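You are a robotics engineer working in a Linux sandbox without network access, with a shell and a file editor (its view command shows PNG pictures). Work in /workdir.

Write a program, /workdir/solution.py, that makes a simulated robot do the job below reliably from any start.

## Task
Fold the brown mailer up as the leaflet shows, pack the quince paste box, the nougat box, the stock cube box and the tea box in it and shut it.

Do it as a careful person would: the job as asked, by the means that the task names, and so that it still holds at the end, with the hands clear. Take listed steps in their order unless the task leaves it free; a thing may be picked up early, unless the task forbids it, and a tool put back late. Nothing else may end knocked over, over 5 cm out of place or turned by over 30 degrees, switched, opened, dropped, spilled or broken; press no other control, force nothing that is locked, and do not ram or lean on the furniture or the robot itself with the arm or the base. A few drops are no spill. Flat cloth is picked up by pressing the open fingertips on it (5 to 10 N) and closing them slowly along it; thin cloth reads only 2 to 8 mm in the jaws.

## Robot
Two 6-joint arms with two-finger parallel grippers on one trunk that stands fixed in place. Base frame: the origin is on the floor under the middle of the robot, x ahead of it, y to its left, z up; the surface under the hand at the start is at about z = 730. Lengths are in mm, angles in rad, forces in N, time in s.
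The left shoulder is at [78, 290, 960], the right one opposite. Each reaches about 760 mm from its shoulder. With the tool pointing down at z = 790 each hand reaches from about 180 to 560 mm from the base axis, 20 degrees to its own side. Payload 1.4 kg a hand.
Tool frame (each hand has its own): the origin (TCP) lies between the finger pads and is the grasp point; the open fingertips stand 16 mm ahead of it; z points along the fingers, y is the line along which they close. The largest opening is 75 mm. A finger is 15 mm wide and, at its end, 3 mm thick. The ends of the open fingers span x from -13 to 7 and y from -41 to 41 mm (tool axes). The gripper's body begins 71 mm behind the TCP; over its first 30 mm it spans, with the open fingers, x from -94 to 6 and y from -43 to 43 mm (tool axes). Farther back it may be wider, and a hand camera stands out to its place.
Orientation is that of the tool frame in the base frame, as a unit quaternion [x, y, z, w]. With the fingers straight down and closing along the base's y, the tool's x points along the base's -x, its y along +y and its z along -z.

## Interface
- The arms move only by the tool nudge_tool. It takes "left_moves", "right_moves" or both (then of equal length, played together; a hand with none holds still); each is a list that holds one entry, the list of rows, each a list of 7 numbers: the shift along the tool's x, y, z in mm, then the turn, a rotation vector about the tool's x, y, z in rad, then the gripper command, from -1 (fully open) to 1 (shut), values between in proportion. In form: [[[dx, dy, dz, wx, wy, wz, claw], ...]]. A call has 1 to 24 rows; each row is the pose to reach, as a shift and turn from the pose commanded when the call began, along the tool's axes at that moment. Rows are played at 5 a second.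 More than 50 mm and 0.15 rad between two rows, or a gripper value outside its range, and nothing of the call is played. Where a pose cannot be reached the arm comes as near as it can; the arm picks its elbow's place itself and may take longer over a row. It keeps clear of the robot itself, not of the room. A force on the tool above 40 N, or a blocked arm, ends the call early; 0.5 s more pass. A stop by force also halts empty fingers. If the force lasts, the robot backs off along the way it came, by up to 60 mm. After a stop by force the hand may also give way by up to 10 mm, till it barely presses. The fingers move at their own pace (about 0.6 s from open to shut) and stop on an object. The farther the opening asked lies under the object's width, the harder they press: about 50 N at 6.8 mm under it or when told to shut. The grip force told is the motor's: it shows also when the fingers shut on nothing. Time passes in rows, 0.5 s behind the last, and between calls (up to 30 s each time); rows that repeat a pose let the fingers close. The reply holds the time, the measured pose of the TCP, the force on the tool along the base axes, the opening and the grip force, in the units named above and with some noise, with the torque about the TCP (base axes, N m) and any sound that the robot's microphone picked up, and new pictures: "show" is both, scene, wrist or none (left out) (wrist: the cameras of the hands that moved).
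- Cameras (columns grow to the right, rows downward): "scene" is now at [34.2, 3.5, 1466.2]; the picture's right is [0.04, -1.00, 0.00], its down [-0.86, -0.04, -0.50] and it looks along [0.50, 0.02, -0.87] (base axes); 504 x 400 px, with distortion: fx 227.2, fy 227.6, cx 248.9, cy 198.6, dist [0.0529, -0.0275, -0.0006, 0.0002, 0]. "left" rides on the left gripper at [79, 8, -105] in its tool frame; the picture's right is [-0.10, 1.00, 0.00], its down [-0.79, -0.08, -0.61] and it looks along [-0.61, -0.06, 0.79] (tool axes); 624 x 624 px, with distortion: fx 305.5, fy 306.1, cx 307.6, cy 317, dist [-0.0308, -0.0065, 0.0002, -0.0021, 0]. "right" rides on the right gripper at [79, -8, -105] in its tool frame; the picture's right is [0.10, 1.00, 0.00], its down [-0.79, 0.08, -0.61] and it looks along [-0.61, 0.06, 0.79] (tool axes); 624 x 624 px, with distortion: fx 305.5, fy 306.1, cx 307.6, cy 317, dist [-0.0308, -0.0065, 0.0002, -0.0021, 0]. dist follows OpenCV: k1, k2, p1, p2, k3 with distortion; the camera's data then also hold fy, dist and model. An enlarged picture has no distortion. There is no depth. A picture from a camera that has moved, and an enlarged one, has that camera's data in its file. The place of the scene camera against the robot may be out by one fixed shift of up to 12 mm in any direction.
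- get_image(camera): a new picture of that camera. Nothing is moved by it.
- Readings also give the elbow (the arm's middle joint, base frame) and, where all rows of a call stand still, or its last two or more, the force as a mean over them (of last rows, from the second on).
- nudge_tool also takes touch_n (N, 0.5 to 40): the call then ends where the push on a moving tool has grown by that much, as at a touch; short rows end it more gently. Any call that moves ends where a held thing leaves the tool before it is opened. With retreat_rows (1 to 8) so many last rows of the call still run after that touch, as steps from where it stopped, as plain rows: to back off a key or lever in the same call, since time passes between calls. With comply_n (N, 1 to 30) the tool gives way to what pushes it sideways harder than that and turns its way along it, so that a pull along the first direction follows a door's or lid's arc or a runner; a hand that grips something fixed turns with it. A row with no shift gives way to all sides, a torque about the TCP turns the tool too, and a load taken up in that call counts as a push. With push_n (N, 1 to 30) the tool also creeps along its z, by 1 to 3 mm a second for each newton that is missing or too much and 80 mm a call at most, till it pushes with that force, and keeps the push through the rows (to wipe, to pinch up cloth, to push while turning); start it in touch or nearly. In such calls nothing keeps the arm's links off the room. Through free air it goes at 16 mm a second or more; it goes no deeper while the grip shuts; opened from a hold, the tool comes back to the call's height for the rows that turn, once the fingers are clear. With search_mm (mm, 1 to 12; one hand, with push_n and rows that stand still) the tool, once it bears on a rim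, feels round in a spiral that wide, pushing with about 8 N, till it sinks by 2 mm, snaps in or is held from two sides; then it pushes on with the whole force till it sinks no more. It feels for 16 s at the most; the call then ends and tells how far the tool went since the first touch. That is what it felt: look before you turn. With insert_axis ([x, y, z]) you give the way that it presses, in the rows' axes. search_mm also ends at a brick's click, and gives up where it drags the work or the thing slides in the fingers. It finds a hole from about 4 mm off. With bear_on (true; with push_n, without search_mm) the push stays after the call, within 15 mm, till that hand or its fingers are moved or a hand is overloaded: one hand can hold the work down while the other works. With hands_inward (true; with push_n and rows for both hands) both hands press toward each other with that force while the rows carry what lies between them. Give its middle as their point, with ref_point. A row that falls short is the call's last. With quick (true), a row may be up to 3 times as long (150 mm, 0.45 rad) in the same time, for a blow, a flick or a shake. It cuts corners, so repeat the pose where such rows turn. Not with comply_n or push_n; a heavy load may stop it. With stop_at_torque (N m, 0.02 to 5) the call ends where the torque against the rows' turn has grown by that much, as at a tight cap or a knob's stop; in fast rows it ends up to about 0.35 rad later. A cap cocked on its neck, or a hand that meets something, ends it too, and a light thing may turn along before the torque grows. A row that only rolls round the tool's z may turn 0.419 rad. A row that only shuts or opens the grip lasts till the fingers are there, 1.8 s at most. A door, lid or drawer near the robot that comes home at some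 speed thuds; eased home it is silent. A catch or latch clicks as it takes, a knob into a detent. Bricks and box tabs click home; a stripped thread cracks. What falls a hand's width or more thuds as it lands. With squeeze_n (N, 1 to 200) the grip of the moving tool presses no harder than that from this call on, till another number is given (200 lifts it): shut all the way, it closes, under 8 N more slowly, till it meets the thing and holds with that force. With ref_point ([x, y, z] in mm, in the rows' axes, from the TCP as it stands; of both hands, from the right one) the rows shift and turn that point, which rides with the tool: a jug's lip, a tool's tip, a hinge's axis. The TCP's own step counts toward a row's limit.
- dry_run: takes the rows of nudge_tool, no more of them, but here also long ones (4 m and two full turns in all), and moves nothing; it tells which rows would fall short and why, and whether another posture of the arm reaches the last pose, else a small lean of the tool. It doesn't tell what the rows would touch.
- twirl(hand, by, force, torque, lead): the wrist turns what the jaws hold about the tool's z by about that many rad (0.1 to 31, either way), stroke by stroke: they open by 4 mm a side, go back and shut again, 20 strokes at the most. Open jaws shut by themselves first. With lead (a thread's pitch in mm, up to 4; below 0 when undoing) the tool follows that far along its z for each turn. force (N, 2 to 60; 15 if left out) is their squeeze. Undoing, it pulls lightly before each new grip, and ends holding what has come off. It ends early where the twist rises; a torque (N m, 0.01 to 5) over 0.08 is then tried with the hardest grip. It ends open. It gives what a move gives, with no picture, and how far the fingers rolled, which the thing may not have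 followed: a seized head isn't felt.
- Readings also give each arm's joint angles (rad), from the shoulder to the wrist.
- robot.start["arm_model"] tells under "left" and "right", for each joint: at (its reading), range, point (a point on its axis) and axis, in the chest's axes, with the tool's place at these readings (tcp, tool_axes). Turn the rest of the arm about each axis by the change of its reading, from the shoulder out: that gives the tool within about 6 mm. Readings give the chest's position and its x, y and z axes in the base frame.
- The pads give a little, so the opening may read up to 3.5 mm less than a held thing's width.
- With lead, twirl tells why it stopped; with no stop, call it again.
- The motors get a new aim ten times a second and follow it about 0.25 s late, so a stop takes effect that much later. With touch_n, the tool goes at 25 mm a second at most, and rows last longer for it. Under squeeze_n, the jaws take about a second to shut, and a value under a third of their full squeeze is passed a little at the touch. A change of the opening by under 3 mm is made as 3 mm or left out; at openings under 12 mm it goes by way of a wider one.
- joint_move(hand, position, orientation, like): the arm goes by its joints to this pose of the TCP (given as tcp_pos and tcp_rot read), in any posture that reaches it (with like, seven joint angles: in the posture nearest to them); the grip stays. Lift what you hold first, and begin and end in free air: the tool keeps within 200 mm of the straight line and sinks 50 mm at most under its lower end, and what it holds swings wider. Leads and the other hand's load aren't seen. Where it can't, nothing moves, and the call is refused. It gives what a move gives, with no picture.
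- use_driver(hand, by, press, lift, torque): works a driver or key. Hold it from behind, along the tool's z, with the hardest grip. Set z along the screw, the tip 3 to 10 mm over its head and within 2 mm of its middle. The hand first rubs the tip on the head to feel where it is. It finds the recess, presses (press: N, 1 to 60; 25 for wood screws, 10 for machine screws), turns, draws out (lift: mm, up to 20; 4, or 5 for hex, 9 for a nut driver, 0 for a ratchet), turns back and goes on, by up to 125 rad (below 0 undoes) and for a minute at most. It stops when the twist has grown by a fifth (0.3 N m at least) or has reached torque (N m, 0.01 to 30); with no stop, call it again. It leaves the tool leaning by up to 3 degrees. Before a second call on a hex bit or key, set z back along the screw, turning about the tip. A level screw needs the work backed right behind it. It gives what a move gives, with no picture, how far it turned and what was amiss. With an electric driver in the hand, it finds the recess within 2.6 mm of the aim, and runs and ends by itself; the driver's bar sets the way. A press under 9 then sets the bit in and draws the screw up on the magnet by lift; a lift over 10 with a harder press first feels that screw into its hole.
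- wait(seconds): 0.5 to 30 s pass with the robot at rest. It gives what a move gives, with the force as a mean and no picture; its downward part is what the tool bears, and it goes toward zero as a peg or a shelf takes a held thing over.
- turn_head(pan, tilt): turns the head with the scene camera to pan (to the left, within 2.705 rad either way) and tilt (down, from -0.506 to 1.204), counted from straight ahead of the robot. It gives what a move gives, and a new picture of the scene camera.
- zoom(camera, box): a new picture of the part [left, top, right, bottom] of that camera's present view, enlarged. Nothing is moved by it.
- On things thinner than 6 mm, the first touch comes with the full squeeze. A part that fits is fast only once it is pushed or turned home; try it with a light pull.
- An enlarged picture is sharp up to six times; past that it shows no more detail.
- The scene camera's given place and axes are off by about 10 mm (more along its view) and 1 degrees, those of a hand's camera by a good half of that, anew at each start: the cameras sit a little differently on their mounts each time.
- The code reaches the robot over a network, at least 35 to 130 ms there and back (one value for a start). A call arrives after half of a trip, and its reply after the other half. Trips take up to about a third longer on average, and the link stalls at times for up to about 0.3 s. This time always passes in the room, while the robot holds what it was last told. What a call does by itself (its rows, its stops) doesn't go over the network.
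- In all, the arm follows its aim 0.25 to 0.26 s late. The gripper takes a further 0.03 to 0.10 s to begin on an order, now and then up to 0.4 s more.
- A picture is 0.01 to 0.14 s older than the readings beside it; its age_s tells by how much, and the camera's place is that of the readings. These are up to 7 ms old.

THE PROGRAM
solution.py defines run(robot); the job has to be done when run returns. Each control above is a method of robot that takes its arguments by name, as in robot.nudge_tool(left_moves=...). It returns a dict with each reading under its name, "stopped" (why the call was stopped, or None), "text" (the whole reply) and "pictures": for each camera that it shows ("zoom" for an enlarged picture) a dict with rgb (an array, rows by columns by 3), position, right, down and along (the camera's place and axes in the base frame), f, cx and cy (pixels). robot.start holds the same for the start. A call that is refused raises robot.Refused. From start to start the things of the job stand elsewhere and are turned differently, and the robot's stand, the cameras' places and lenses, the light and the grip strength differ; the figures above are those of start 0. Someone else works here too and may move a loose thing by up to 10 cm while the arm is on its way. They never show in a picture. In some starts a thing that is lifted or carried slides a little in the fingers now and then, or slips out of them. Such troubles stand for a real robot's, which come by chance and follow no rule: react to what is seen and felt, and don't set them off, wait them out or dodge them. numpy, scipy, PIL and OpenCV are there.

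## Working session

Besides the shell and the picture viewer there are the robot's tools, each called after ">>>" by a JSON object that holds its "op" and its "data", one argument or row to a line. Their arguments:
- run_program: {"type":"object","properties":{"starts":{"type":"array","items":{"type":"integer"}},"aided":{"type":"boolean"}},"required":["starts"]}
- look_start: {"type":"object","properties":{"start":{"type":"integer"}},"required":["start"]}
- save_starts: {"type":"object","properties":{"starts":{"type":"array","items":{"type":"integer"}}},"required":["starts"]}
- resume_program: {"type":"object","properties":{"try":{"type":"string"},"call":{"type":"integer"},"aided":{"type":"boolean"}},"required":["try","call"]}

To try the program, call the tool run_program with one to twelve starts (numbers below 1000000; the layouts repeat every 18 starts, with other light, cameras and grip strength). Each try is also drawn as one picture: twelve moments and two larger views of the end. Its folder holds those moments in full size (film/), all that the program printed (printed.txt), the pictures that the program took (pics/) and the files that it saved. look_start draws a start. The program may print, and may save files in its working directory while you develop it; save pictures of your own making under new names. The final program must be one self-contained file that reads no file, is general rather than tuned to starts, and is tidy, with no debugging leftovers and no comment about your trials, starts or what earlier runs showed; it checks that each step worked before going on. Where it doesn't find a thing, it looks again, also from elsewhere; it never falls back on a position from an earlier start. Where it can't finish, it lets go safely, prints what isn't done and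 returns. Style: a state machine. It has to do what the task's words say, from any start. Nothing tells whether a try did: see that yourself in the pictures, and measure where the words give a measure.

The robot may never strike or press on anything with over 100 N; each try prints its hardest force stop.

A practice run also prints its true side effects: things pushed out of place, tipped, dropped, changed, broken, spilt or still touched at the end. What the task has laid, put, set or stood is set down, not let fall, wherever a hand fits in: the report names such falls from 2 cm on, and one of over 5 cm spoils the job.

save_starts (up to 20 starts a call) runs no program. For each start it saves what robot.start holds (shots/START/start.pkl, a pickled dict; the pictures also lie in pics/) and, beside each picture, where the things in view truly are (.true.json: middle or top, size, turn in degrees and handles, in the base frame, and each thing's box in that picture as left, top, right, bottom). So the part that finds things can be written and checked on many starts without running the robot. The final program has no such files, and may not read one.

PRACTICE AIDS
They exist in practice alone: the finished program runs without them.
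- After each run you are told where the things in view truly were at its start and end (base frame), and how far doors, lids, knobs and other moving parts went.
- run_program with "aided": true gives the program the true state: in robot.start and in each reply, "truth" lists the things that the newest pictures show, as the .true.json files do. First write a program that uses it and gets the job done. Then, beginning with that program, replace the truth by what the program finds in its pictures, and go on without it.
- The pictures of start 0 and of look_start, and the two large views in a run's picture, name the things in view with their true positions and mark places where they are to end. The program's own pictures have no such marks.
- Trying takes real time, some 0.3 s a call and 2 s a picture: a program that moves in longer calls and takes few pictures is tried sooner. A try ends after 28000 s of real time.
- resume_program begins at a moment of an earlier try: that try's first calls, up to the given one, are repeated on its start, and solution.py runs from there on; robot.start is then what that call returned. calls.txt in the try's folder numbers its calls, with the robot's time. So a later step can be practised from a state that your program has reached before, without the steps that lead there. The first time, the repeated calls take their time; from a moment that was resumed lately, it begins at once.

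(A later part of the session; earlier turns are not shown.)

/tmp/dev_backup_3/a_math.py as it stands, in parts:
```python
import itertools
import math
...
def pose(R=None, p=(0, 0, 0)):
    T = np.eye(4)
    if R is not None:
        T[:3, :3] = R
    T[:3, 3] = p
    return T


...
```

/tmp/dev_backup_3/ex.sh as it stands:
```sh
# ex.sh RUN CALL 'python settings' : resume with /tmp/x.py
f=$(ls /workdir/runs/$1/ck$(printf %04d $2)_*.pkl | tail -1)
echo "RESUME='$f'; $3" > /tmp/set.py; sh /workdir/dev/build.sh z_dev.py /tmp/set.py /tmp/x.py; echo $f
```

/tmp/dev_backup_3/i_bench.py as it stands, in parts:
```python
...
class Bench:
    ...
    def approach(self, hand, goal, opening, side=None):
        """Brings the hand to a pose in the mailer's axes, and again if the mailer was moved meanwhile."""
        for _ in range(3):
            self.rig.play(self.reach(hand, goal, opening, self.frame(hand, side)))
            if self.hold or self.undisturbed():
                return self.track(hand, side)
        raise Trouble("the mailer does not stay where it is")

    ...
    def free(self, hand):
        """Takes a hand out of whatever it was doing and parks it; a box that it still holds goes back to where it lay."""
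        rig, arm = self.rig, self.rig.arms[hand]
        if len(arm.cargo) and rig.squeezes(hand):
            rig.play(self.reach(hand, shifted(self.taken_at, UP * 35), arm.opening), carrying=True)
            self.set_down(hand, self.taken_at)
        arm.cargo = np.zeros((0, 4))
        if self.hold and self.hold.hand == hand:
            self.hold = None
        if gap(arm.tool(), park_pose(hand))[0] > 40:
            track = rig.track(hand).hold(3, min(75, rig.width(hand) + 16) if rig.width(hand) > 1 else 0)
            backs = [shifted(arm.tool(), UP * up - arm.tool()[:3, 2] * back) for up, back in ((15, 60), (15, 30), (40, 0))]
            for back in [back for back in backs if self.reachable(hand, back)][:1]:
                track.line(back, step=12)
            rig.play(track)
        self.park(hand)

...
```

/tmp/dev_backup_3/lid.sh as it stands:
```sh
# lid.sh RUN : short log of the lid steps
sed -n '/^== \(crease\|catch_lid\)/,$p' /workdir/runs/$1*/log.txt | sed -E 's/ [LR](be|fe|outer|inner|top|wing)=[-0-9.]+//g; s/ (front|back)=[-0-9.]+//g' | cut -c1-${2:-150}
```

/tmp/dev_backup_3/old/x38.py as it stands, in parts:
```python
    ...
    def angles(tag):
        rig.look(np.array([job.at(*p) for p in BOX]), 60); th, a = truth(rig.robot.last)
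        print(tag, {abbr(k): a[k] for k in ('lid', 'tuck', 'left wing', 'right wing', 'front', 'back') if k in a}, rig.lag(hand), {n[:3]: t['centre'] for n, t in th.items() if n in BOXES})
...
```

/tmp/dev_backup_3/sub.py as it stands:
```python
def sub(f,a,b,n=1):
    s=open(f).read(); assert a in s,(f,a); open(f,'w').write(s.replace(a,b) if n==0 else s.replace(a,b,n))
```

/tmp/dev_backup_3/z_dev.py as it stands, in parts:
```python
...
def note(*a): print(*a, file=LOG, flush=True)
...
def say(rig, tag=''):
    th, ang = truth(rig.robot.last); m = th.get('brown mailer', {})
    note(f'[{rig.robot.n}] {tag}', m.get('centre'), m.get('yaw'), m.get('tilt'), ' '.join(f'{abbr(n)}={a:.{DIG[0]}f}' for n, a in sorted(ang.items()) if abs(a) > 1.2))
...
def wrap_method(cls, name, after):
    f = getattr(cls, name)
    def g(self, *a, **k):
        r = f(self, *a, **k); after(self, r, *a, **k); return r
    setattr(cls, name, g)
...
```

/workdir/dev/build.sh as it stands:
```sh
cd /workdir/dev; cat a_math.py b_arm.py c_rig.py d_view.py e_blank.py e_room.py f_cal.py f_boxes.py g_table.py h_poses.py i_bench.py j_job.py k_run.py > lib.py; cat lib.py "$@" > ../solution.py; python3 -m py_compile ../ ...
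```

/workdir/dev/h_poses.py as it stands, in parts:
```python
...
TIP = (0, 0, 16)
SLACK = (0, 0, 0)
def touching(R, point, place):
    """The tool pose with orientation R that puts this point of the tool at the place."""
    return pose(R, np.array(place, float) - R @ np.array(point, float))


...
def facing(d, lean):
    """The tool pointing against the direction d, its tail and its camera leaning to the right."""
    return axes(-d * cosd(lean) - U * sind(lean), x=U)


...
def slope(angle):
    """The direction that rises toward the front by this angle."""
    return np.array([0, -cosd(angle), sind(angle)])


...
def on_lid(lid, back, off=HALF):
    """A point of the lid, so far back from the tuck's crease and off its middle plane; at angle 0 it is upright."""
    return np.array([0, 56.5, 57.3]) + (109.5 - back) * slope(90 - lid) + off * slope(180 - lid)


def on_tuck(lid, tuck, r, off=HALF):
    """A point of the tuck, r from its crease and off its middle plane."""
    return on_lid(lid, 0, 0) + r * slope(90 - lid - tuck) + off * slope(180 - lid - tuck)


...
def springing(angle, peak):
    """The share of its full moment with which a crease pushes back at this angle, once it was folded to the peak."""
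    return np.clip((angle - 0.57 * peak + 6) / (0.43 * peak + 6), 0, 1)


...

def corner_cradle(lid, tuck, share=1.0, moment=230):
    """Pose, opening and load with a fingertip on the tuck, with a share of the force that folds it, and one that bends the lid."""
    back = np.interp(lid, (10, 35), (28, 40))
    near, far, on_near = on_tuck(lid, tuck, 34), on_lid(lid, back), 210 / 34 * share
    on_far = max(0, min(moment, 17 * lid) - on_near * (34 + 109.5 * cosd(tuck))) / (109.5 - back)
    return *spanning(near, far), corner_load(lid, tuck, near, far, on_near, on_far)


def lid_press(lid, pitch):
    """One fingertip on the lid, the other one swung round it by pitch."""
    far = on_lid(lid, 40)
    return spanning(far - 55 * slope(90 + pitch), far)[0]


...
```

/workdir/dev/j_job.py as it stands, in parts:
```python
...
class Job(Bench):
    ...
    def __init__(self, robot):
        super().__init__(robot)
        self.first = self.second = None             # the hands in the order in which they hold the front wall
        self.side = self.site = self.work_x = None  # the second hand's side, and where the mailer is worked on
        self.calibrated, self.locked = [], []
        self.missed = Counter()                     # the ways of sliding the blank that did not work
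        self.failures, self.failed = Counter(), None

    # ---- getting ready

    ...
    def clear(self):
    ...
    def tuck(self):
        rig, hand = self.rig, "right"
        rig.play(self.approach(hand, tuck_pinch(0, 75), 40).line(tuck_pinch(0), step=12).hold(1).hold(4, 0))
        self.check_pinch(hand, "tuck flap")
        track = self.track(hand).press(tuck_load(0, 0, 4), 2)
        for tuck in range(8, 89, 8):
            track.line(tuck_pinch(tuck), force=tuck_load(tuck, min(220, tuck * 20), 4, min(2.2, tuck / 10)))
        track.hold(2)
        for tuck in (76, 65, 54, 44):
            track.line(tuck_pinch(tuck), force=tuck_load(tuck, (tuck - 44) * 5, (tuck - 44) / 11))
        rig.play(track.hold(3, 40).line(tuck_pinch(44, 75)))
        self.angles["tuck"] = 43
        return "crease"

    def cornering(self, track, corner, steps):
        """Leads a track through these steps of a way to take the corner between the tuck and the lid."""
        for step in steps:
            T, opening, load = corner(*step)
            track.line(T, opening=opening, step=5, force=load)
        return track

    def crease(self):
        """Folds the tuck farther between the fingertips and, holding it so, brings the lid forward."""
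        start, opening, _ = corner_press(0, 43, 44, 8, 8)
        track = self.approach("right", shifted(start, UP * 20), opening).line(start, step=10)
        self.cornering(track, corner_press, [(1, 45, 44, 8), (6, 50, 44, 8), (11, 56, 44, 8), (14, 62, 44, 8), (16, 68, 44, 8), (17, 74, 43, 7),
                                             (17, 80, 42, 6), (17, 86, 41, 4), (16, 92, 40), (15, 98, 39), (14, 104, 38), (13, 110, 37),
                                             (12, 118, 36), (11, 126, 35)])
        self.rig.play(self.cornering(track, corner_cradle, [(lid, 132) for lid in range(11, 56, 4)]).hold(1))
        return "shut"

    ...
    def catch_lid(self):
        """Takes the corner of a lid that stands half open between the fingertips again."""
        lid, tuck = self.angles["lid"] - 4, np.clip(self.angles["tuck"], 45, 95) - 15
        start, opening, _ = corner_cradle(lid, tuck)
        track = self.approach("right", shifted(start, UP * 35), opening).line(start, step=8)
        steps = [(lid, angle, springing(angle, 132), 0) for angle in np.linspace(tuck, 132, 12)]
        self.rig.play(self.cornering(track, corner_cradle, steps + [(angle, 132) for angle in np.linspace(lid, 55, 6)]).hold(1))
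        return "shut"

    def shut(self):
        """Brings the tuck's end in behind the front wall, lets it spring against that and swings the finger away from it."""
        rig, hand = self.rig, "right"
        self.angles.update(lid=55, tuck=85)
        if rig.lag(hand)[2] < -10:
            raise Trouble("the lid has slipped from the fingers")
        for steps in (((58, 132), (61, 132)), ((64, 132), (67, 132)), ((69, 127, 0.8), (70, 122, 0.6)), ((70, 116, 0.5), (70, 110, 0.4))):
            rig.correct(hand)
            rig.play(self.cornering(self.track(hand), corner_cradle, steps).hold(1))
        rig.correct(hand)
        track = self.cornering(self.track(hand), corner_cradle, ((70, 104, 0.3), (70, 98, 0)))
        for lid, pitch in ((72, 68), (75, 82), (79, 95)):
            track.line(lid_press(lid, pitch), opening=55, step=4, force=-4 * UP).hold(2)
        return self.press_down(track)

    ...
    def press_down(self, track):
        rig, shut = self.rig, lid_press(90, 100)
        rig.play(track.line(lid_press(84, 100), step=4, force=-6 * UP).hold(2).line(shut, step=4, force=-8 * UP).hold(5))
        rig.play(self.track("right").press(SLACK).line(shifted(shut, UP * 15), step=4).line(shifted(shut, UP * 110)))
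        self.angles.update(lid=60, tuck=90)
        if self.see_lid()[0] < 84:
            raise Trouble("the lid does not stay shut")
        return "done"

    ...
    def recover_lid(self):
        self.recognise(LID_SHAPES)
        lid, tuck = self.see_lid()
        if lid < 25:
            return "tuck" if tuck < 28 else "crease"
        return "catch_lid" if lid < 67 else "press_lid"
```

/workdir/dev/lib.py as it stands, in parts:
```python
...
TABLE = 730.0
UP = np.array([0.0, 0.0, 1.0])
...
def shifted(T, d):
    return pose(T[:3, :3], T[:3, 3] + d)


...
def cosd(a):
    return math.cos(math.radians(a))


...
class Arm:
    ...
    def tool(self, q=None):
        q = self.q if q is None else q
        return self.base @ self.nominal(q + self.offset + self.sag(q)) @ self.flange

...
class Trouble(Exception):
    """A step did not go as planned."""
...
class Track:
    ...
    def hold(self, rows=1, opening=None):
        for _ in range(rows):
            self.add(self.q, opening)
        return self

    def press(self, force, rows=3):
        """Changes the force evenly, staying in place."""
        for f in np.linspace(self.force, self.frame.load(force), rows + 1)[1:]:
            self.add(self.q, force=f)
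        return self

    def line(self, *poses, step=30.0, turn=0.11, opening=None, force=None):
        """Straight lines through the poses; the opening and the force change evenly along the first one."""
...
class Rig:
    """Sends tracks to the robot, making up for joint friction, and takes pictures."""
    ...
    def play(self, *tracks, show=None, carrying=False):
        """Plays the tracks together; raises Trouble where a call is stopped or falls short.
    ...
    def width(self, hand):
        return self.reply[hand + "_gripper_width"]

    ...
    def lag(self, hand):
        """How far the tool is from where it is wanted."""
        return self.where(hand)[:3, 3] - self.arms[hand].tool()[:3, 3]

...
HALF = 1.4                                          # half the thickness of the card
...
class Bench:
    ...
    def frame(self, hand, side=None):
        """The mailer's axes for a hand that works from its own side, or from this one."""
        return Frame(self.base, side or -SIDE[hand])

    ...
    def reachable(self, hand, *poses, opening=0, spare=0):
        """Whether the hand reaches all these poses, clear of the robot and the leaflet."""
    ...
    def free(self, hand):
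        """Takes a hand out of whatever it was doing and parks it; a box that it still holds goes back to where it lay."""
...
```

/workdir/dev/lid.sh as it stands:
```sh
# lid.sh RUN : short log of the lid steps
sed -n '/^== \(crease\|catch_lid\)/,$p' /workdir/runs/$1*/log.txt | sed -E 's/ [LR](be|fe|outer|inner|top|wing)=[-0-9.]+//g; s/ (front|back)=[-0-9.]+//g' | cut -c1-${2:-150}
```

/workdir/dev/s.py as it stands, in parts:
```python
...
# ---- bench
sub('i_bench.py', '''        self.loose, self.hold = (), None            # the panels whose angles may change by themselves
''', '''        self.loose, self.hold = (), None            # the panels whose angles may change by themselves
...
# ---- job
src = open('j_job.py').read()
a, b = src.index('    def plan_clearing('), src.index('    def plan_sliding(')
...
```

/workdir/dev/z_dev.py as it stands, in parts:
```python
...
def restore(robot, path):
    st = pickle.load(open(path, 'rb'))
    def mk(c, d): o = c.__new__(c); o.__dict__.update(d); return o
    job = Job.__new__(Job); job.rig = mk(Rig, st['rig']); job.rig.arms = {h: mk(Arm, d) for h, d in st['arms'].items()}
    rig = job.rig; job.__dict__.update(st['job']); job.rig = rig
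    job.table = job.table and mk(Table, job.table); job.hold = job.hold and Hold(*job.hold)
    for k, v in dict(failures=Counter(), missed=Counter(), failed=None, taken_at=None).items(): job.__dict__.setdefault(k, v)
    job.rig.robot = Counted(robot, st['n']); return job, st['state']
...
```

View /tmp/m.png

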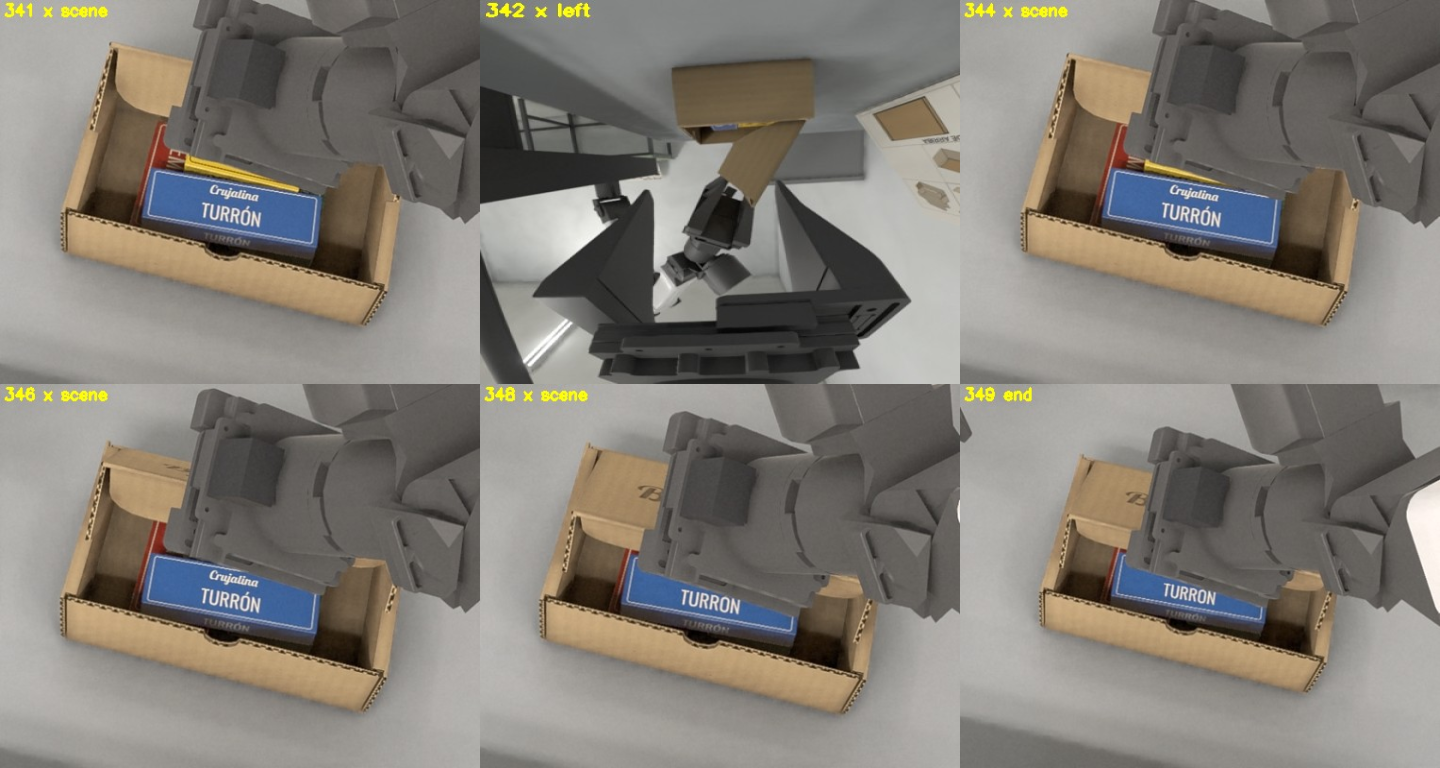

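```bash
cd /workdir/dev; cat > /tmp/e.py <<'E'
from sub import sub
sub('h_poses.py', '''def corner_cradle(lid, tuck, share=1.0, moment=230):
    """Pose, opening and load with a fingertip on the tuck, with a share of the force that folds it, and one that bends the lid."""
    back = np.interp(lid, (10, 35), (28, 40))
    near, far, on_near = on_tuck(lid, tuck, 34), on_lid(lid, back), 210 / 34 * share
''', '''def corner_cradle(lid, tuck, share=1.0, moment=230, clear=0):
    """Pose, opening and load with a fingertip on the tuck, with a share of the force that folds it, and one that bends the lid."""
    back = min(40, -34 * cosd(lid + tuck) / cosd(lid))
    near, far, on_near = on_tuck(lid, tuck, 34), on_lid(lid, back, HALF + clear), 210 / 34 * share
''')
sub('j_job.py', '''        """Folds the tuck farther between the fingertips and, holding it so, brings the lid forward."""''',
'''        """Folds the tuck farther, till its corner with the lid is cradled between the fingertips."""''')
sub('j_job.py', '''        self.rig.play(self.cornering(track, corner_cradle, [(lid, 132) for lid in range(11, 56, 4)]).hold(1))
''', '''        self.rig.play(self.cornering(track, corner_cradle, [(11, 132), (15, 132)]).hold(1))
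        self.angles["lid"] = 15
''')
sub('j_job.py', '''        """Takes the corner of a lid that stands half open between the fingertips again."""
        lid, tuck = self.angles["lid"] - 4, np.clip(self.angles["tuck"], 45, 95) - 15
        start, opening, _ = corner_cradle(lid, tuck)
        track = self.approach("right", shifted(start, UP * 35), opening).line(start, step=8)
        steps = [(lid, angle, springing(angle, 132), 0) for angle in np.linspace(tuck, 132, 12)]
        self.rig.play(self.cornering(track, corner_cradle, steps + [(angle, 132) for angle in np.linspace(lid, 55, 6)]).hold(1))
        return "shut"
''', '''        """Cradles the corner again, with the tuck creased already."""
        lid, tuck = self.angles["lid"], min(self.angles["tuck"], 95)
        steps = [(lid, angle, np.clip((angle - tuck) / (132 - tuck), 0, 1), 0, np.interp(lid + angle, (105, 135), (12, 0)))
                 for angle in np.linspace(tuck - 15, 132, 12)]
        start, opening, _ = corner_cradle(*steps[0])
        track = self.approach("right", shifted(start, UP * 35), opening).line(start, step=8)
        self.rig.play(self.cornering(track, corner_cradle, steps).hold(1))
        return "shut"
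''')
sub('j_job.py', '''        rig, hand = self.rig, "right"
        self.angles.update(lid=55, tuck=85)
        if rig.lag(hand)[2] < -10:
            raise Trouble("the lid has slipped from the fingers")
        for steps in (((58, 132), (61, 132)), ((64, 132), (67, 132)), ((69, 127, 0.8), (70, 122, 0.6)), ((70, 116, 0.5), (70, 110, 0.4))):
''', '''        rig, hand = self.rig, "right"
        swing = [((lid - 3.5, 132), (lid, 132)) for lid in np.arange(67, self.angles["lid"] + 3, -7)[::-1]]
        self.angles.update(lid=40, tuck=85)
        if rig.lag(hand)[2] < -10:
            raise Trouble("the lid has slipped from the fingers")
        for steps in (*swing, ((69, 127, 0.8), (70, 122, 0.6)), ((70, 116, 0.5), (70, 110, 0.4))):
''')
sub('j_job.py', '''        if lid < 25:
            return "tuck" if tuck < 28 else "crease"
''', '''        if lid < 20 and tuck < 55:
            return "tuck" if tuck < 28 else "crease"
''')
sub('i_bench.py', '''            track = rig.track(hand).hold(3, min(75, rig.width(hand) + 16) if rig.width(hand) > 1 else 0)
''', '''            wider = 75 if arm.tool()[2, 3] > TABLE + 85 else 16 if rig.width(hand) > 1 else 0
            track = rig.track(hand).hold(3, np.clip(rig.width(hand) + wider, 0, 75))
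''')
E
PYTHONPATH=. python3 /tmp/e.py; cat > /tmp/x.py <<'E'
def after_see(job, r): 
    note('   see_lid', r); say(job.rig, 'see')
wrap_method(Job, 'see_lid', after_see)
E
sh ex.sh 108_start39 335 "WATCH=('shut',)"
```

```text
/workdir/runs/108_start39/ck0335_crease.pkl
```

>>> {"op": "resume_program", "data": {
  "try": "108_start39",
  "call": 335,
  "aided": true
}}

```text
start 39: the program ran to its end; ended at 740 s after 32 calls; force stops 0; side effects: none; picture: runs/131_start39/film.png
truly, at the start (base frame, mm): brown mailer middle [303.0, 139.0, 731.0], turned -120.0 degrees; quince paste box middle [483.0, 420.0, 739.0], turned 169.0 degrees; brown mailer inside top [307.0, 137.0, 733.0], turned -120.0 degrees; nougat box middle [272.0, -265.0, 739.0], turned -69.0 degrees; stock cube box middle [306.0, 436.0, 739.0], turned -131.0 degrees; tea box middle [496.0, -188.0, 739.0], turned 177.0 degrees; brown mailer right back ear middle [317.0, -7.0, 731.0], turned to 0.0 degrees (shut 90.0, open 0.0); brown mailer right wall top middle [225.0, 1.0, 731.0], turned to 0.0 degrees (shut 90.0, open 0.0); brown mailer right outer wall middle [240.0, 28.0, 731.0], turned to -0.0 degrees (shut 90.0, open 0.0); brown mailer right inner wall middle [209.0, -27.0, 731.0], turned to 0.0 degrees (shut 90.0, open 0.0); brown mailer right lid wing middle [397.0, -39.0, 731.0], turned to 0.0 degrees (shut 90.0, open 0.0); brown mailer right front ear middle [171.0, 76.0, 731.0], turned to -0.0 degrees (shut 90.0, open 0.0); brown mailer back wall middle [377.0, 97.0, 731.0], turned to -0.0 degrees (shut 90.0, open 0.0); brown mailer lid middle [450.0, 56.0, 731.0], turned to -0.0 degrees (shut 90.0, open 0.0); brown mailer front wall middle [229.0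, 181.0, 731.0], turned to 0.0 degrees (shut 90.0, open 0.0); brown mailer left front ear middle [289.0, 284.0, 731.0], turned to -0.0 degrees (shut 90.0, open 0.0)
truly, at the end (base frame, mm): brown mailer middle [397.0, -1.0, 731.0], turned -92.0 degrees; quince paste box middle [400.0, 33.0, 742.0], turned 178.0 degrees; brown mailer inside top [401.0, -1.0, 733.0], turned -92.0 degrees; nougat box middle [380.0, -2.0, 761.0], turned -88.0 degrees; stock cube box middle [426.0, -4.0, 761.0], turned 88.0 degrees; brown mailer right wall top middle [394.0, -96.0, 788.0], turned to 92.5 degrees (shut 90.0, open 0.0); brown mailer left wall top middle [400.0, 94.0, 788.0], turned to 91.6 degrees (shut 90.0, open 0.0); brown mailer left front ear middle [368.0, 95.0, 759.0], turned to 89.5 degrees (shut 90.0, open 0.0); brown mailer right front ear middle [362.0, -95.0, 759.0], turned to 89.5 degrees (shut 90.0, open 0.0); brown mailer right outer wall middle [394.0, -100.0, 760.0], turned to 89.5 degrees (shut 90.0, open 0.0); brown mailer left outer wall middle [400.0, 97.0, 760.0], turned to 89.5 degrees (shut 90.0, open 0.0); brown mailer right inner wall middle [394.0, -92.0, 760.0], turned to 86.8 degrees (shut 90.0, open 0.0); brown mailer right lid wing middle [394.0, -88.0, 765.0], turned to 88.9 degrees (shut 90.0, open 0.0); brown mailer left inner wall middle [400.0, 90.0, 760.0], turned to 87.7 degrees (shut 90.0, open 0.0); brown mailer left lid wing middle [400.0, 86.0, 765.0], turned to 88.9 degrees (shut 90.0, open 0.0)
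truly, parts that move: brown mailer right back ear turns from 90 (shut) to 0 (open) degrees: 0 at the start, 0 to 0 on the way, 0 at the end; brown mailer right wall top turns from 90 (shut) to 0 (open) degrees: 0 at the start, 0 to 92.5 on the way, 92.5 at the end; brown mailer right outer wall turns from 90 (shut) to 0 (open) degrees: -0 at the start, -0 to 89.5 on the way, 89.5 at the end; brown mailer right inner wall turns from 90 (shut) to 0 (open) degrees: 0 at the start, 0 to 86.8 on the way, 86.8 at the end; brown mailer right lid wing turns from 90 (shut) to 0 (open) degrees: 0 at the start, 0 to 88.9 on the way, 88.9 at the end; brown mailer right front ear turns from 90 (shut) to 0 (open) degrees: -0 at the start, -0 to 89.5 on the way, 89.5 at the end; brown mailer back wall turns from 90 (shut) to 0 (open) degrees: -0 at the start, -0 to 91.4 on the way, 91.3 at the end; brown mailer lid turns from 90 (shut) to 0 (open) degrees: -0 at the start, -0 to 91.1 on the way, 91.1 at the end
The mailer is folded, packed and shut.
```

```bash
cd /workdir/dev; sh lid.sh 131
```

```text
== crease call 335 t=0 cpu=0
[336]   approach r:10 w=46.1/0 lag=[ 1 -2  1] F=[ 2 -5 -3]
[337]   locate [408.9  -0.4] turn -1.8 d=1.9 share=0.92 lid=1 | true [408.0, -2.0, 731.0] -91.0 0 tuck=43
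[339]   crease r:33 w=27.8/1 lag=[ 1 -6  1] F=[-1  2  6]
== shut call 339 t=707 cpu=1
[340]   shut r:5 w=29.1/2 lag=[1 6 0] F=[-1  2  4]
[341]   watch [408.0, -2.0, 731.0] -91.0 0 lid=18 tuck=140
[342]   shut r:5 w=32.3/1 lag=[0 8 1] F=[0 2 4]
[343]   watch [404.0, -1.0, 731.0] -92.0 0 lid=18 tuck=142
[344]   shut r:5 w=32.6/2 lag=[0 8 2] F=[-1  2  5]
[345]   watch [404.0, -1.0, 731.0] -92.0 0 lid=25 tuck=142
[346]   shut r:5 w=32.6/3 lag=[0 6 3] F=[0 2 5]
[347]   watch [404.0, -1.0, 731.0] -92.0 0 lid=33 tuck=142
[348]   shut r:5 w=32.6/3 lag=[0 4 3] F=[0 2 5]
[349]   watch [404.0, -1.0, 731.0] -92.0 0 lid=43 tuck=142
[350]   shut r:5 w=32.6/4 lag=[0 1 0] F=[-1  1  4]
[351]   watch [404.0, -1.0, 731.0] -92.0 0 lid=55 tuck=141
[352]   shut r:5 w=32.6/4 lag=[ 1 -1 -1] F=[0 0 5]
[353]   watch [404.0, -1.0, 731.0] -92.0 0 lid=64 tuck=140
[354]   shut r:3 w=37.4/4 lag=[ 1 -1 -2] F=[0 1 3]
[355]   watch [403.0, -1.0, 731.0] -91.0 0 lid=68 tuck=134
[356]   shut r:3 w=44.2/3 lag=[ 0 -2 -1] F=[-2  2  2]
[357]   watch [401.0, -1.0, 731.0] -91.0 0 lid=68 tuck=124
[359]   press_down r:25 w=54.7/0 lag=[ 1 -8 -2] F=[ 1  2 11]
[360]   watch [397.0, -1.0, 731.0] -92.0 0 lid=91 tuck=88
[361]   press_down r:11 w=54.7/0 lag=[ -1 -16  -2] F=[-1  1 -2]
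[362]   watch [397.0, -1.0, 731.0] -92.0 0 lid=91 tuck=88
[363]   see_lid r:7 w=74.9/0 lag=[1 1 0] F=[0 2 1]
[364]   watch [397.0, -1.0, 731.0] -92.0 0 lid=91 tuck=88
[365]   park r:15 w=74.9/0 lag=[ 0 -1  1] F=[ 0  0 -1]
[366]   watch [397.0, -1.0, 731.0] -92.0 0
      agree 0.767 [395.2   1.8] lid=31 base=0 tuck=0
      agree 0.707 [396.8   1.7] lid=-6 base=0 tuck=84
      agree 0.676 [396.8   1.7] lid=-21 base=0 tuck=90
      agree 0.757 [395.2   1.8] lid=31 base=0 tuck=80
      agree 0.807 [395.5   1.8] lid=89 base=0 tuck=81
      agree 0.806 [395.2   1.8] lid=88 base=0 tuck=68
      agree 0.807 [395.5   1.8] lid=89 base=0 tuck=98
      agree 0.798 [395.4   1.9] lid=128 base=0 tuck=117
   see_lid (np.float64(88.62432715390644), np.float64(97.88036873006048))
[366] see [397.0, -1.0, 731.0] -92.0 0
[367] END [397.0, -1.0, 731.0] -92.0 0
time 738.7
```

```bash
cd /workdir/dev; cat > /tmp/e.py <<'E'
from sub import sub
sub('h_poses.py', "share=1.0, moment=230, clear=0", "share=1.0, moment=275, clear=0")
sub('j_job.py', '''(16, 92, 40), (15, 98, 39), (14, 104, 38), (13, 110, 37),
                                             (12, 118, 36), (11, 126, 35)])''', '''(16, 92, 40), (16, 98, 39), (15, 104, 38), (15, 110, 37),
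                                             (15, 118, 36), (15, 126, 35)])''')
sub('j_job.py', '''[(11, 132), (15, 132)]).hold(1))
        self.angles["lid"] = 15
''', '''[(16, 132), (19, 132), (22, 132)]).hold(1))
        self.angles["lid"] = 22
''')
E
PYTHONPATH=. python3 /tmp/e.py; cat > /tmp/x.py <<'E'
def after_see(job, r): 
    note('   see_lid', r); say(job.rig, 'see')
wrap_method(Job, 'see_lid', after_see)
_correct = Rig.correct; COUNT = Counter()
def correct(rig, *a):
    n = JOB[0].failures['shut']; COUNT[n] += 1
    if COUNT[n] == {0: 1, 1: 7, 2: 7}.get(n): raise Trouble('forced')
    _correct(rig, *a)
Rig.correct = correct
E
sh ex.sh 108_start44 406 "WATCH=('shut','catch_lid','crease')"
```

```text
/workdir/runs/108_start44/ck0406_crease.pkl
```

>>> {"op": "resume_program", "data": {
  "try": "108_start44",
  "call": 406,
  "aided": true
}}

```text
start 44: the program ran to its end; ended at 1003 s after 148 calls; force stops 0; side effects: none; picture: runs/132_start44/film.png
truly, at the start (base frame, mm): brown mailer middle [343.0, 15.0, 731.0], turned 160.0 degrees; quince paste box middle [537.0, 213.0, 739.0], turned 7.0 degrees; brown mailer inside top [341.0, 11.0, 733.0], turned 160.0 degrees; nougat box middle [352.0, -368.0, 739.0], turned 57.0 degrees; stock cube box middle [283.0, 264.0, 739.0], turned 3.0 degrees; tea box middle [529.0, -375.0, 739.0], turned -95.0 degrees; brown mailer right outer wall middle [223.0, 58.0, 731.0], turned to -0.0 degrees (shut 90.0, open 0.0); brown mailer left lid wing middle [386.0, -182.0, 731.0], turned to 0.0 degrees (shut 90.0, open 0.0); brown mailer right front ear middle [259.0, 134.0, 731.0], turned to -0.0 degrees (shut 90.0, open 0.0); brown mailer tuck flap middle [257.0, -218.0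, 731.0], turned to -0.0 degrees (shut 90.0, open 0.0); brown mailer right wall top middle [194.0, 69.0, 731.0], turned to -0.0 degrees (shut 90.0, open 0.0); brown mailer lid middle [285.0, -144.0, 731.0], turned to -0.0 degrees (shut 90.0, open 0.0); brown mailer right inner wall middle [164.0, 80.0, 731.0], turned to -0.0 degrees (shut 90.0, open 0.0); brown mailer front wall middle [372.0, 94.0, 731.0], turned to 0.0 degrees (shut 90.0, open 0.0); brown mailer right back ear middle [201.0, -23.0, 731.0], turned to 0.0 degrees (shut 90.0, open 0.0); brown mailer left back ear middle [426.0, -105.0, 731.0], turned to 0.0 degrees (shut 90.0, open 0.0)
truly, at the end (base frame, mm): brown mailer middle [480.0, -7.0, 731.0], turned -86.0 degrees; quince paste box middle [482.0, 29.0, 742.0], turned 4.0 degrees; brown mailer inside top [484.0, -6.0, 733.0], turned -86.0 degrees; nougat box middle [461.0, -7.0, 761.0], turned 96.0 degrees; stock cube box middle [508.0, -8.0, 761.0], turned -85.0 degrees; tea box middle [485.0, -38.0, 742.0], turned -176.0 degrees; brown mailer right front ear middle [456.0, -104.0, 758.0], turned to 89.5 degrees (shut 90.0, open 0.0); brown mailer right lid wing middle [484.0, -94.0, 804.0], turned to 89.5 degrees (shut 90.0, open 0.0); brown mailer right wall top middle [487.0, -102.0, 788.0], turned to 91.2 degrees (shut 90.0, open 0.0)
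truly, parts that move: brown mailer right outer wall turns from 90 (shut) to 0 (open) degrees: -0 at the start, -2.2 to 90.4 on the way, 89.5 at the end; brown mailer left lid wing turns from 90 (shut) to 0 (open) degrees: 0 at the start, -1.3 to 161.7 on the way, 87.9 at the end; brown mailer right front ear turns from 90 (shut) to 0 (open) degrees: -0 at the start, -0 to 90.3 on the way, 89.5 at the end; brown mailer tuck flap turns from 90 (shut) to 0 (open) degrees: -0 at the start, -0.2 to 134.7 on the way, 65 at the end; brown mailer right wall top turns from 90 (shut) to 0 (open) degrees: -0 at the start, -0 to 98.2 on the way, 91.2 at the end; brown mailer lid turns from 90 (shut) to 0 (open) degrees: -0 at the start, -3.2 to 86.2 on the way, 52.8 at the end; brown mailer right inner wall turns from 90 (shut) to 0 (open) degrees: -0 at the start, -0 to 110.3 on the way, 88.1 at the end; brown mailer front wall turns from 90 (shut) to 0 (open) degrees: 0 at the start, -3 to 121.1 on the way, 90.9 at the end
!! 412 shut forced shut:2045,correct:2324
shut: forced
!! 442 shut forced shut:2045,correct:2324
shut: forced
!! 474 shut forced shut:2045,correct:2324
shut: forced
!! 511 shut the lid does not stay shut shut:2051,press_down:2064
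shut: the lid does not stay shut
!! 545 shut the lid does not stay shut shut:2051,press_down:2064
shut: the lid does not stay shut
Not done: the step 'shut' and those after it.
```

```bash
cd /workdir/dev; sh lid.sh 132 | grep -v -E "agree|park" | awk '/watch/{sub(/.*watch/,"   ->"); printf "%s", $0; next} {printf "\n%s", $0}' | cut -c1-170
```

```text
== crease call 406 t=0 cpu=1
[407]   approach r:10 w=46.0/0 lag=[1 0 1] F=[ 1 -1 -1]   -> [415.0, 0.0, 731.0] -91.0 0 lid=2 tuck=42
[409]   locate [412.3  -0.5] turn -1.6 d=2.5 share=0.91 lid=2 | true [415.0, 0.0, 731.0] -91.0 0 lid=2 tuck=42
[411]   crease r:33 w=28.6/4 lag=[  0 -12   4] F=[-1  2  8]   -> [415.0, 0.0, 731.0] -91.0 0 lid=28 tuck=113
== shut call 412 t=813 cpu=1
!! shut Trouble('forced') shut:2045,correct:2324
[413] FAIL [415.0, 0.0, 731.0] -91.0 0 lid=28 tuck=113
== recover call 413 t=813 cpu=1
[417]   free r:10 w=75.0/0 lag=[ 1 -1 -2] F=[ 0 -1 -2]
[423]   locate [412.2  -0.5] turn -1.7 d=0.1 share=0.55  | true [415.0, 0.0, 731.0] -91.0 0
[424]   see_lid r:17 w=75.0/0 lag=[-1 -2 -1] F=[-1 -1  1]
   see_lid (np.float64(16.69125108754575), np.float64(62.400766717121996))
[425] see [415.0, 0.0, 731.0] -91.0 0 lid=13 tuck=64
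== catch_lid call 425 t=833 cpu=4
[426]   approach r:17 w=37.9/0 lag=[-2 -2  0] F=[ 2 -4 -1]   -> [415.0, 0.0, 731.0] -91.0 0 lid=13 tuck=64
[428]   locate [412.2  -0.7] turn -1.7 d=0.2 share=0.92  | true [415.0, 0.0, 731.0] -91.0 0 lid=13 tuck=64
[429]   catch_lid r:18 w=29.2/1 lag=[0 3 1] F=[ 1 -5  3]   -> [415.0, 0.0, 731.0] -91.0 0 lid=16 tuck=131
== shut call 430 t=842 cpu=5
[431]   shut r:5 w=29.7/4 lag=[-1 -7 -1] F=[-1  1  5]   -> [415.0, 0.0, 731.0] -91.0 0 lid=28 tuck=129
[433]   shut r:5 w=30.8/4 lag=[ 0 -4  0] F=[-1  2  6]   -> [415.0, 0.0, 731.0] -91.0 0 lid=32 tuck=132
[435]   shut r:5 w=31.6/3 lag=[ 1 -1 -1] F=[-1  2  6]   -> [415.0, 0.0, 731.0] -91.0 0 lid=39 tuck=134
[437]   shut r:5 w=31.6/3 lag=[ 1 -2 -2] F=[-1  0  5]   -> [415.0, 0.0, 731.0] -91.0 0 lid=46 tuck=134
[439]   shut r:5 w=31.5/3 lag=[ 1 -1 -2] F=[-2 -1  4]   -> [415.0, 0.0, 731.0] -91.0 0 lid=54 tuck=135
[441]   shut r:5 w=31.5/3 lag=[ 3  3 -1] F=[-2  0  2]   -> [419.0, -3.0, 731.0] -91.0 0 lid=60 tuck=135
!! shut Trouble('forced') shut:2045,correct:2324
[443] FAIL [419.0, -3.0, 731.0] -91.0 0 lid=60 tuck=135
== recover call 443 t=852 cpu=5
[447]   free r:9 w=75.0/0 lag=[-1  0 -1] F=[-3  2 -1]
[453]   locate [413.9  -3.4] turn -1.8 d=0.3 share=0.70  | true [420.0, -3.0, 731.0] -91.0 0
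[454]   see_lid r:17 w=75.0/0 lag=[-1 -2 -2] F=[-1  1  0]
   see_lid (np.float64(35.637817031477994), np.float64(79.98649392842623))
[455] see [420.0, -3.0, 731.0] -91.0 0 lid=33 tuck=80
== catch_lid call 455 t=874 cpu=9
[456]   approach r:16 w=49.9/0 lag=[ 0 -2 -2] F=[ 1 -1  0]   -> [420.0, -3.0, 731.0] -91.0 0 lid=33 tuck=80
[460]   locate [414.1  -3.4] turn -1.7 d=0.3 share=0.69  | true [420.0, -3.0, 731.0] -91.0 0 lid=33 tuck=80
[461]   catch_lid r:18 w=31.6/1 lag=[2 8 0] F=[-1  1  3]   -> [428.0, -3.0, 731.0] -90.0 0 lid=39 tuck=130
== shut call 462 t=884 cpu=9
[463]   shut r:4 w=31.9/4 lag=[  1  -7 -11] F=[-2  2  3]   -> [427.0, -4.0, 731.0] -90.0 0 lid=54 tuck=126
[465]   shut r:5 w=31.9/3 lag=[ 3 -5 -6] F=[-2  2  2]   -> [427.0, -4.0, 731.0] -90.0 0 lid=57 tuck=118
[467]   shut r:5 w=31.6/2 lag=[ 4 -5 -4] F=[-3  1  2]   -> [427.0, -4.0, 731.0] -90.0 0 lid=62 tuck=114
[469]   shut r:5 w=31.6/2 lag=[ 4 -5 -4] F=[-1  0  1]   -> [427.0, -4.0, 731.0] -90.0 0 lid=68 tuck=114
[471]   shut r:5 w=31.6/1 lag=[5 1 0] F=[ 0 -1  3]   -> [434.0, -5.0, 731.0] -89.0 0 lid=70 tuck=110
[473]   shut r:3 w=38.9/0 lag=[2 2 2] F=[ 2 -1  4]   -> [435.0, -5.0, 731.0] -89.0 0 lid=70 tuck=103
!! shut Trouble('forced') shut:2045,correct:2324
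[475] FAIL [435.0, -5.0, 731.0] -89.0 0 lid=70 tuck=103
== recover call 475 t=894 cpu=9
[479]   free r:9 w=74.8/0 lag=[ 0  0 -1] F=[-2  2 -2]
[485]   locate [429.5  -6.2] turn -0.6 d=0.1 share=0.69  | true [433.0, -6.0, 731.0] -90.0 0
[486]   see_lid r:17 w=74.8/0 lag=[ 1 -1 -2] F=[0 0 1]
   see_lid (np.float64(43.872089321355155), np.float64(80.43667441510962))
[487] see [433.0, -6.0, 731.0] -90.0 0 lid=41 tuck=80
== catch_lid call 487 t=915 cpu=13
[488]   approach r:16 w=51.8/0 lag=[ 0 -1  0] F=[-1  1  2]   -> [433.0, -6.0, 731.0] -90.0 0 lid=41 tuck=80
[490]   locate [429.7  -6.5] turn -0.6 d=0.3 share=0.88  | true [433.0, -6.0, 731.0] -90.0 0 lid=41 tuck=80
[491]   catch_lid r:18 w=31.8/3 lag=[ 4 13 -1] F=[-1  1  1]   -> [459.0, -7.0, 731.0] -88.0 0 lid=51 tuck=120
== shut call 492 t=925 cpu=13
[493]   shut r:5 w=31.6/2 lag=[ 4  0 -3] F=[0 4 3]   -> [456.0, -9.0, 731.0] -88.0 0 lid=62 tuck=102
[495]   shut r:5 w=31.8/2 lag=[4 2 4] F=[0 1 5]   -> [456.0, -9.0, 731.0] -88.0 0 lid=62 tuck=102
[497]   shut r:5 w=31.9/4 lag=[-2  7 11] F=[ 2 -2 10]   -> [460.0, -4.0, 731.0] -88.0 0 lid=63 tuck=104
[499]   shut r:3 w=40.0/3 lag=[-3  8 11] F=[ 4 -1  9]   -> [460.0, -4.0, 731.0] -88.0 0 lid=63 tuck=98
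[501]   shut r:3 w=45.3/1 lag=[  1 -13 -13] F=[0 0 4]   -> [446.0, -8.0, 731.0] -90.0 0 lid=82 tuck=71
[504]   press_down r:25 w=54.8/0 lag=[ 1 -9  3] F=[ 1 -1 12]   -> [445.0, -8.0, 731.0] -90.0 0 lid=86 tuck=51
[506]   press_down r:11 w=55.0/0 lag=[ -2 -10  -4] F=[ 2 -2 -2]   -> [445.0, -8.0, 731.0] -90.0 0 lid=52 tuck=65
[508]   see_lid r:7 w=75.0/0 lag=[ 1  0 -1] F=[0 1 0]   -> [445.0, -8.0, 731.0] -90.0 0 lid=52 tuck=65   -> [445.0, -8.0, 731.0] -90.0 0
   see_lid (np.float64(54.96710500489644), np.float64(64.33366687509526))
[511] see [445.0, -8.0, 731.0] -90.0 0
!! shut Trouble('the lid does not stay shut') shut:2051,press_down:2064
[512] FAIL [445.0, -8.0, 731.0] -90.0 0
== recover call 512 t=948 cpu=15
[521]   locate [442.   -8.6] turn -1.2 d=0.1 share=0.71  | true [445.0, -8.0, 731.0] -90.0 0
[522]   see_lid r:17 w=75.0/0 lag=[ 0 -2 -1] F=[-1 -1  1]
   see_lid (np.float64(55.189929509613435), np.float64(64.88968213259204))
[523] see [445.0, -8.0, 731.0] -90.0 0 lid=52 tuck=65
== catch_lid call 523 t=964 cpu=18
[524]   approach r:16 w=54.0/0 lag=[-1 -1  0] F=[-1  1  1]   -> [445.0, -8.0, 731.0] -90.0 0 lid=52 tuck=65
[526]   locate [442.   -8.8] turn -1.1 d=0.3 share=0.90  | true [445.0, -8.0, 731.0] -90.0 0 lid=52 tuck=65
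[527]   catch_lid r:21 w=33.4/1 lag=[ 6 15  3] F=[-1  1  0]   -> [481.0, -7.0, 731.0] -85.0 0 lid=61 tuck=99
== shut call 528 t=974 cpu=19
[529]   shut r:4 w=33.4/0 lag=[ 11 -11 -17] F=[0 2 0]   -> [480.0, -7.0, 731.0] -86.0 0 lid=80 tuck=78
[531]   shut r:5 w=33.4/0 lag=[ 6 -6 -6] F=[1 1 1]   -> [480.0, -7.0, 731.0] -86.0 0 lid=78 tuck=78
[533]   shut r:3 w=39.4/1 lag=[-1 -5 -3] F=[0 0 2]   -> [480.0, -7.0, 731.0] -86.0 0 lid=77 tuck=78
[535]   shut r:3 w=45.6/0 lag=[-3 -1  0] F=[ 0 -1  0]   -> [480.0, -7.0, 731.0] -86.0 0 lid=76 tuck=78
[538]   press_down r:25 w=54.4/0 lag=[-3  1  4] F=[0 0 7]   -> [480.0, -7.0, 731.0] -86.0 0 lid=86 tuck=57
[540]   press_down r:11 w=54.8/0 lag=[-10   5  10] F=[-2  3  0]   -> [480.0, -7.0, 731.0] -86.0 0 lid=53 tuck=65
[542]   see_lid r:7 w=74.7/0 lag=[1 2 0] F=[0 3 0]   -> [480.0, -7.0, 731.0] -86.0 0 lid=53 tuck=65   -> [480.0, -7.0, 731.0] -86.0 0
   see_lid (np.float64(55.8850794302077), np.float64(61.713200499516354))
[545] see [480.0, -7.0, 731.0] -86.0 0
!! shut Trouble('the lid does not stay shut') shut:2051,press_down:2064
[546] FAIL [480.0, -7.0, 731.0] -86.0 0   -> [480.0, -7.0, 731.0] -86.0 0   -> [480.0, -7.0, 731.0] -86.0 0
[554] END [480.0, -7.0, 731.0] -86.0 0
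time 1002.4
```

```bash
cd /workdir/dev; cat > /tmp/e.py <<'E'
from sub import sub
sub('h_poses.py', '''def corner_cradle(lid, tuck, share=1.0, moment=275, clear=0):
    """Pose, opening and load with a fingertip on the tuck, with a share of the force that folds it, and one that bends the lid."""
''', '''def corner_cradle(lid, tuck, share=1.0, clear=0, rest=0):
    """Pose, opening and load with a fingertip on the tuck, with a share of the force that folds it, and one that bends the lid."""
    moment = 230 * np.clip((lid - rest) / max(13.5, 0.7 * rest), 0, 1)
''')
sub('h_poses.py', "max(0, min(moment, 17 * lid) - on_near * (34", "max(0, moment - on_near * (34")
sub('h_poses.py', '''def lid_press(''', '''def back_stop(v, w):
    """The shut fingertips behind the upright back wall."""
    return touching(facing(slope(120), 38), TIP, (6, v, w))


def lid_press(''')
sub('j_job.py', '''(16, 92, 40), (16, 98, 39), (15, 104, 38), (15, 110, 37),
                                             (15, 118, 36), (15, 126, 35)])''', '''(16, 92, 40), (15, 98, 39), (14, 104, 38), (13, 110, 37),
                                             (12, 118, 36), (12, 126, 35)])''')
sub('j_job.py', '''[(16, 132), (19, 132), (22, 132)]).hold(1))
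        self.angles["lid"] = 22
''', '''[(12, 132), (15, 132), (19, 132)]).hold(1))
        self.angles["lid"] = 19
''')
sub('j_job.py', '''        """Cradles the corner again, with the tuck creased already."""
        lid, tuck = self.angles["lid"], min(self.angles["tuck"], 95)
        steps = [(lid, angle, np.clip((angle - tuck) / (132 - tuck), 0, 1), 0, np.interp(lid + angle, (105, 135), (12, 0)))
                 for angle in np.linspace(tuck - 15, 132, 12)]
''', '''        """Cradles the corner again, with the tuck creased already; the other hand keeps the mailer from sliding back."""
        self.lid_rest = lid = self.angles["lid"] = self.angles["lid"] - 2
        tuck = min(self.angles["tuck"], 95)
        if lid > 20 and self.reachable("left", self.frame("left").pose(back_stop(72, 5))):
            track = self.approach("left", back_stop(85, 45), 0).line(back_stop(72, 10), step=12).line(back_stop(63, 8), step=3)
            self.rig.play(track.hold(1).line(back_stop(63, 3), step=2).press(-8 * UP).hold(1))
        steps = [(lid, angle, np.clip((angle - tuck) / (132 - tuck), 0, 1), np.interp(lid + angle, (105, 135), (12, 0)), lid)
                 for angle in np.linspace(tuck - 15, 132, 12)]
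''')
sub('j_job.py', '''        rig, hand = self.rig, "right"
        swing = [''', '''        rig, hand, cradle = self.rig, "right", functools.partial(corner_cradle, rest=self.lid_rest)
        swing = [''')
sub('j_job.py', "self.cornering(self.track(hand), corner_cradle, steps)", "self.cornering(self.track(hand), cradle, steps)")
sub('j_job.py', "self.cornering(self.track(hand), corner_cradle, ((70", "self.cornering(self.track(hand), cradle, ((70")
sub('j_job.py', '''        rig.play(self.track("right").press(SLACK).line(shifted(shut, UP * 15), step=4).line(shifted(shut, UP * 110)))
        self.angles.update(lid=60, tuck=90)
''', '''        rig.play(self.track("right").press(SLACK).line(shifted(shut, UP * 15), step=4).line(shifted(shut, UP * 110)),
                 self.track("left").press(SLACK))
        self.angles.update(lid=60, tuck=90)
        self.free("left")
''')
sub('j_job.py', '''        self.failures, self.failed = Counter(), None
''', '''        self.failures, self.failed = Counter(), None
        self.lid_rest = 0                           # the angle to which the lid springs back
''')
sub('z_dev.py', "taken_at=None)", "taken_at=None, lid_rest=0)")
E
PYTHONPATH=. python3 /tmp/e.py; head -20 a_math.py; sed -i 's/^import itertools/import functools\nimport itertools/' a_math.py; cat > /tmp/x.py <<'E'
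def after_see(job, r): 
    note('   see_lid', r); say(job.rig, 'see')
wrap_method(Job, 'see_lid', after_see)
_work = work
def work(job, state):
    job.failures.clear(); job.failures['shut'] = 3; _work(job, state)
E
sh ex.sh 132_start44 523 "WATCH=('shut','catch_lid','crease')"
```

```text
import itertools
import math
import re
from collections import Counter, namedtuple

import cv2
import numpy as np
from scipy.ndimage import map_coordinates
from scipy.optimize import least_squares
from scipy.spatial.transform import Rotation

TABLE = 730.0
UP = np.array([0.0, 0.0, 1.0])
DOWN = np.diag([-1.0, 1.0, -1.0])
SIDE = {"left": 1, "right": -1}
OTHER = {"left": "right", "right": "left"}


# ---------------------------------------------------------------- geometry

/workdir/runs/132_start44/ck0523_catch_lid.pkl
```

>>> {"op": "resume_program", "data": {
  "try": "132_start44",
  "call": 523,
  "aided": true
}}

```text
start 44: the program ran to its end; ended at 1051 s after 69 calls; force stops 0; side effects: none; picture: runs/133_start44/film.png
truly, at the start (base frame, mm): brown mailer middle [343.0, 15.0, 731.0], turned 160.0 degrees; quince paste box middle [537.0, 213.0, 739.0], turned 7.0 degrees; brown mailer inside top [341.0, 11.0, 733.0], turned 160.0 degrees; nougat box middle [352.0, -368.0, 739.0], turned 57.0 degrees; stock cube box middle [283.0, 264.0, 739.0], turned 3.0 degrees; tea box middle [529.0, -375.0, 739.0], turned -95.0 degrees; brown mailer right outer wall middle [223.0, 58.0, 731.0], turned to -0.0 degrees (shut 90.0, open 0.0); brown mailer left lid wing middle [386.0, -182.0, 731.0], turned to 0.0 degrees (shut 90.0, open 0.0); brown mailer right front ear middle [259.0, 134.0, 731.0], turned to -0.0 degrees (shut 90.0, open 0.0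); brown mailer tuck flap middle [257.0, -218.0, 731.0], turned to -0.0 degrees (shut 90.0, open 0.0); brown mailer right wall top middle [194.0, 69.0, 731.0], turned to -0.0 degrees (shut 90.0, open 0.0); brown mailer lid middle [285.0, -144.0, 731.0], turned to -0.0 degrees (shut 90.0, open 0.0); brown mailer right inner wall middle [164.0, 80.0, 731.0], turned to -0.0 degrees (shut 90.0, open 0.0); brown mailer front wall middle [372.0, 94.0, 731.0], turned to 0.0 degrees (shut 90.0, open 0.0); brown mailer right back ear middle [201.0, -23.0, 731.0], turned to 0.0 degrees (shut 90.0, open 0.0); brown mailer left back ear middle [426.0, -105.0, 731.0], turned to 0.0 degrees (shut 90.0, open 0.0)
truly, at the end (base frame, mm): brown mailer middle [517.0, -2.0, 731.0], turned -83.0 degrees; quince paste box middle [516.0, 34.0, 742.0], turned 7.0 degrees; nougat box middle [498.0, -3.0, 761.0], turned 99.0 degrees; stock cube box middle [544.0, -2.0, 761.0], turned -82.0 degrees
truly, parts that move: brown mailer right outer wall turns from 90 (shut) to 0 (open) degrees: -0 at the start, -0 to 89.5 on the way, 89.5 at the end; brown mailer left lid wing turns from 90 (shut) to 0 (open) degrees: 0 at the start, 0 to 88.8 on the way, 87.9 at the end; brown mailer right front ear turns from 90 (shut) to 0 (open) degrees: -0 at the start, -0 to -0 on the way, -0 at the end; brown mailer tuck flap turns from 90 (shut) to 0 (open) degrees: -0 at the start, -0 to 134.7 on the way, 65.2 at the end; brown mailer right wall top turns from 90 (shut) to 0 (open) degrees: -0 at the start, -0 to 92.2 on the way, 91.2 at the end; brown mailer lid turns from 90 (shut) to 0 (open) degrees: -0 at the start, -0 to 86.3 on the way, 53.2 at the end; brown mailer right inner wall turns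 from 90 (shut) to 0 (open) degrees: -0 at the start, -0 to 88.1 on the way, 88.1 at the end; brown mailer front wall turns from 90 (shut) to 0 (open) degrees: 0 at the start, 0 to 91.4 on the way, 90.9 at the end
!! 547 shut the lid does not stay shut shut:2063,press_down:2078
shut: the lid does not stay shut
!! 583 shut the lid does not stay shut shut:2063,press_down:2078
shut: the lid does not stay shut
Not done: the step 'shut' and those after it.
```

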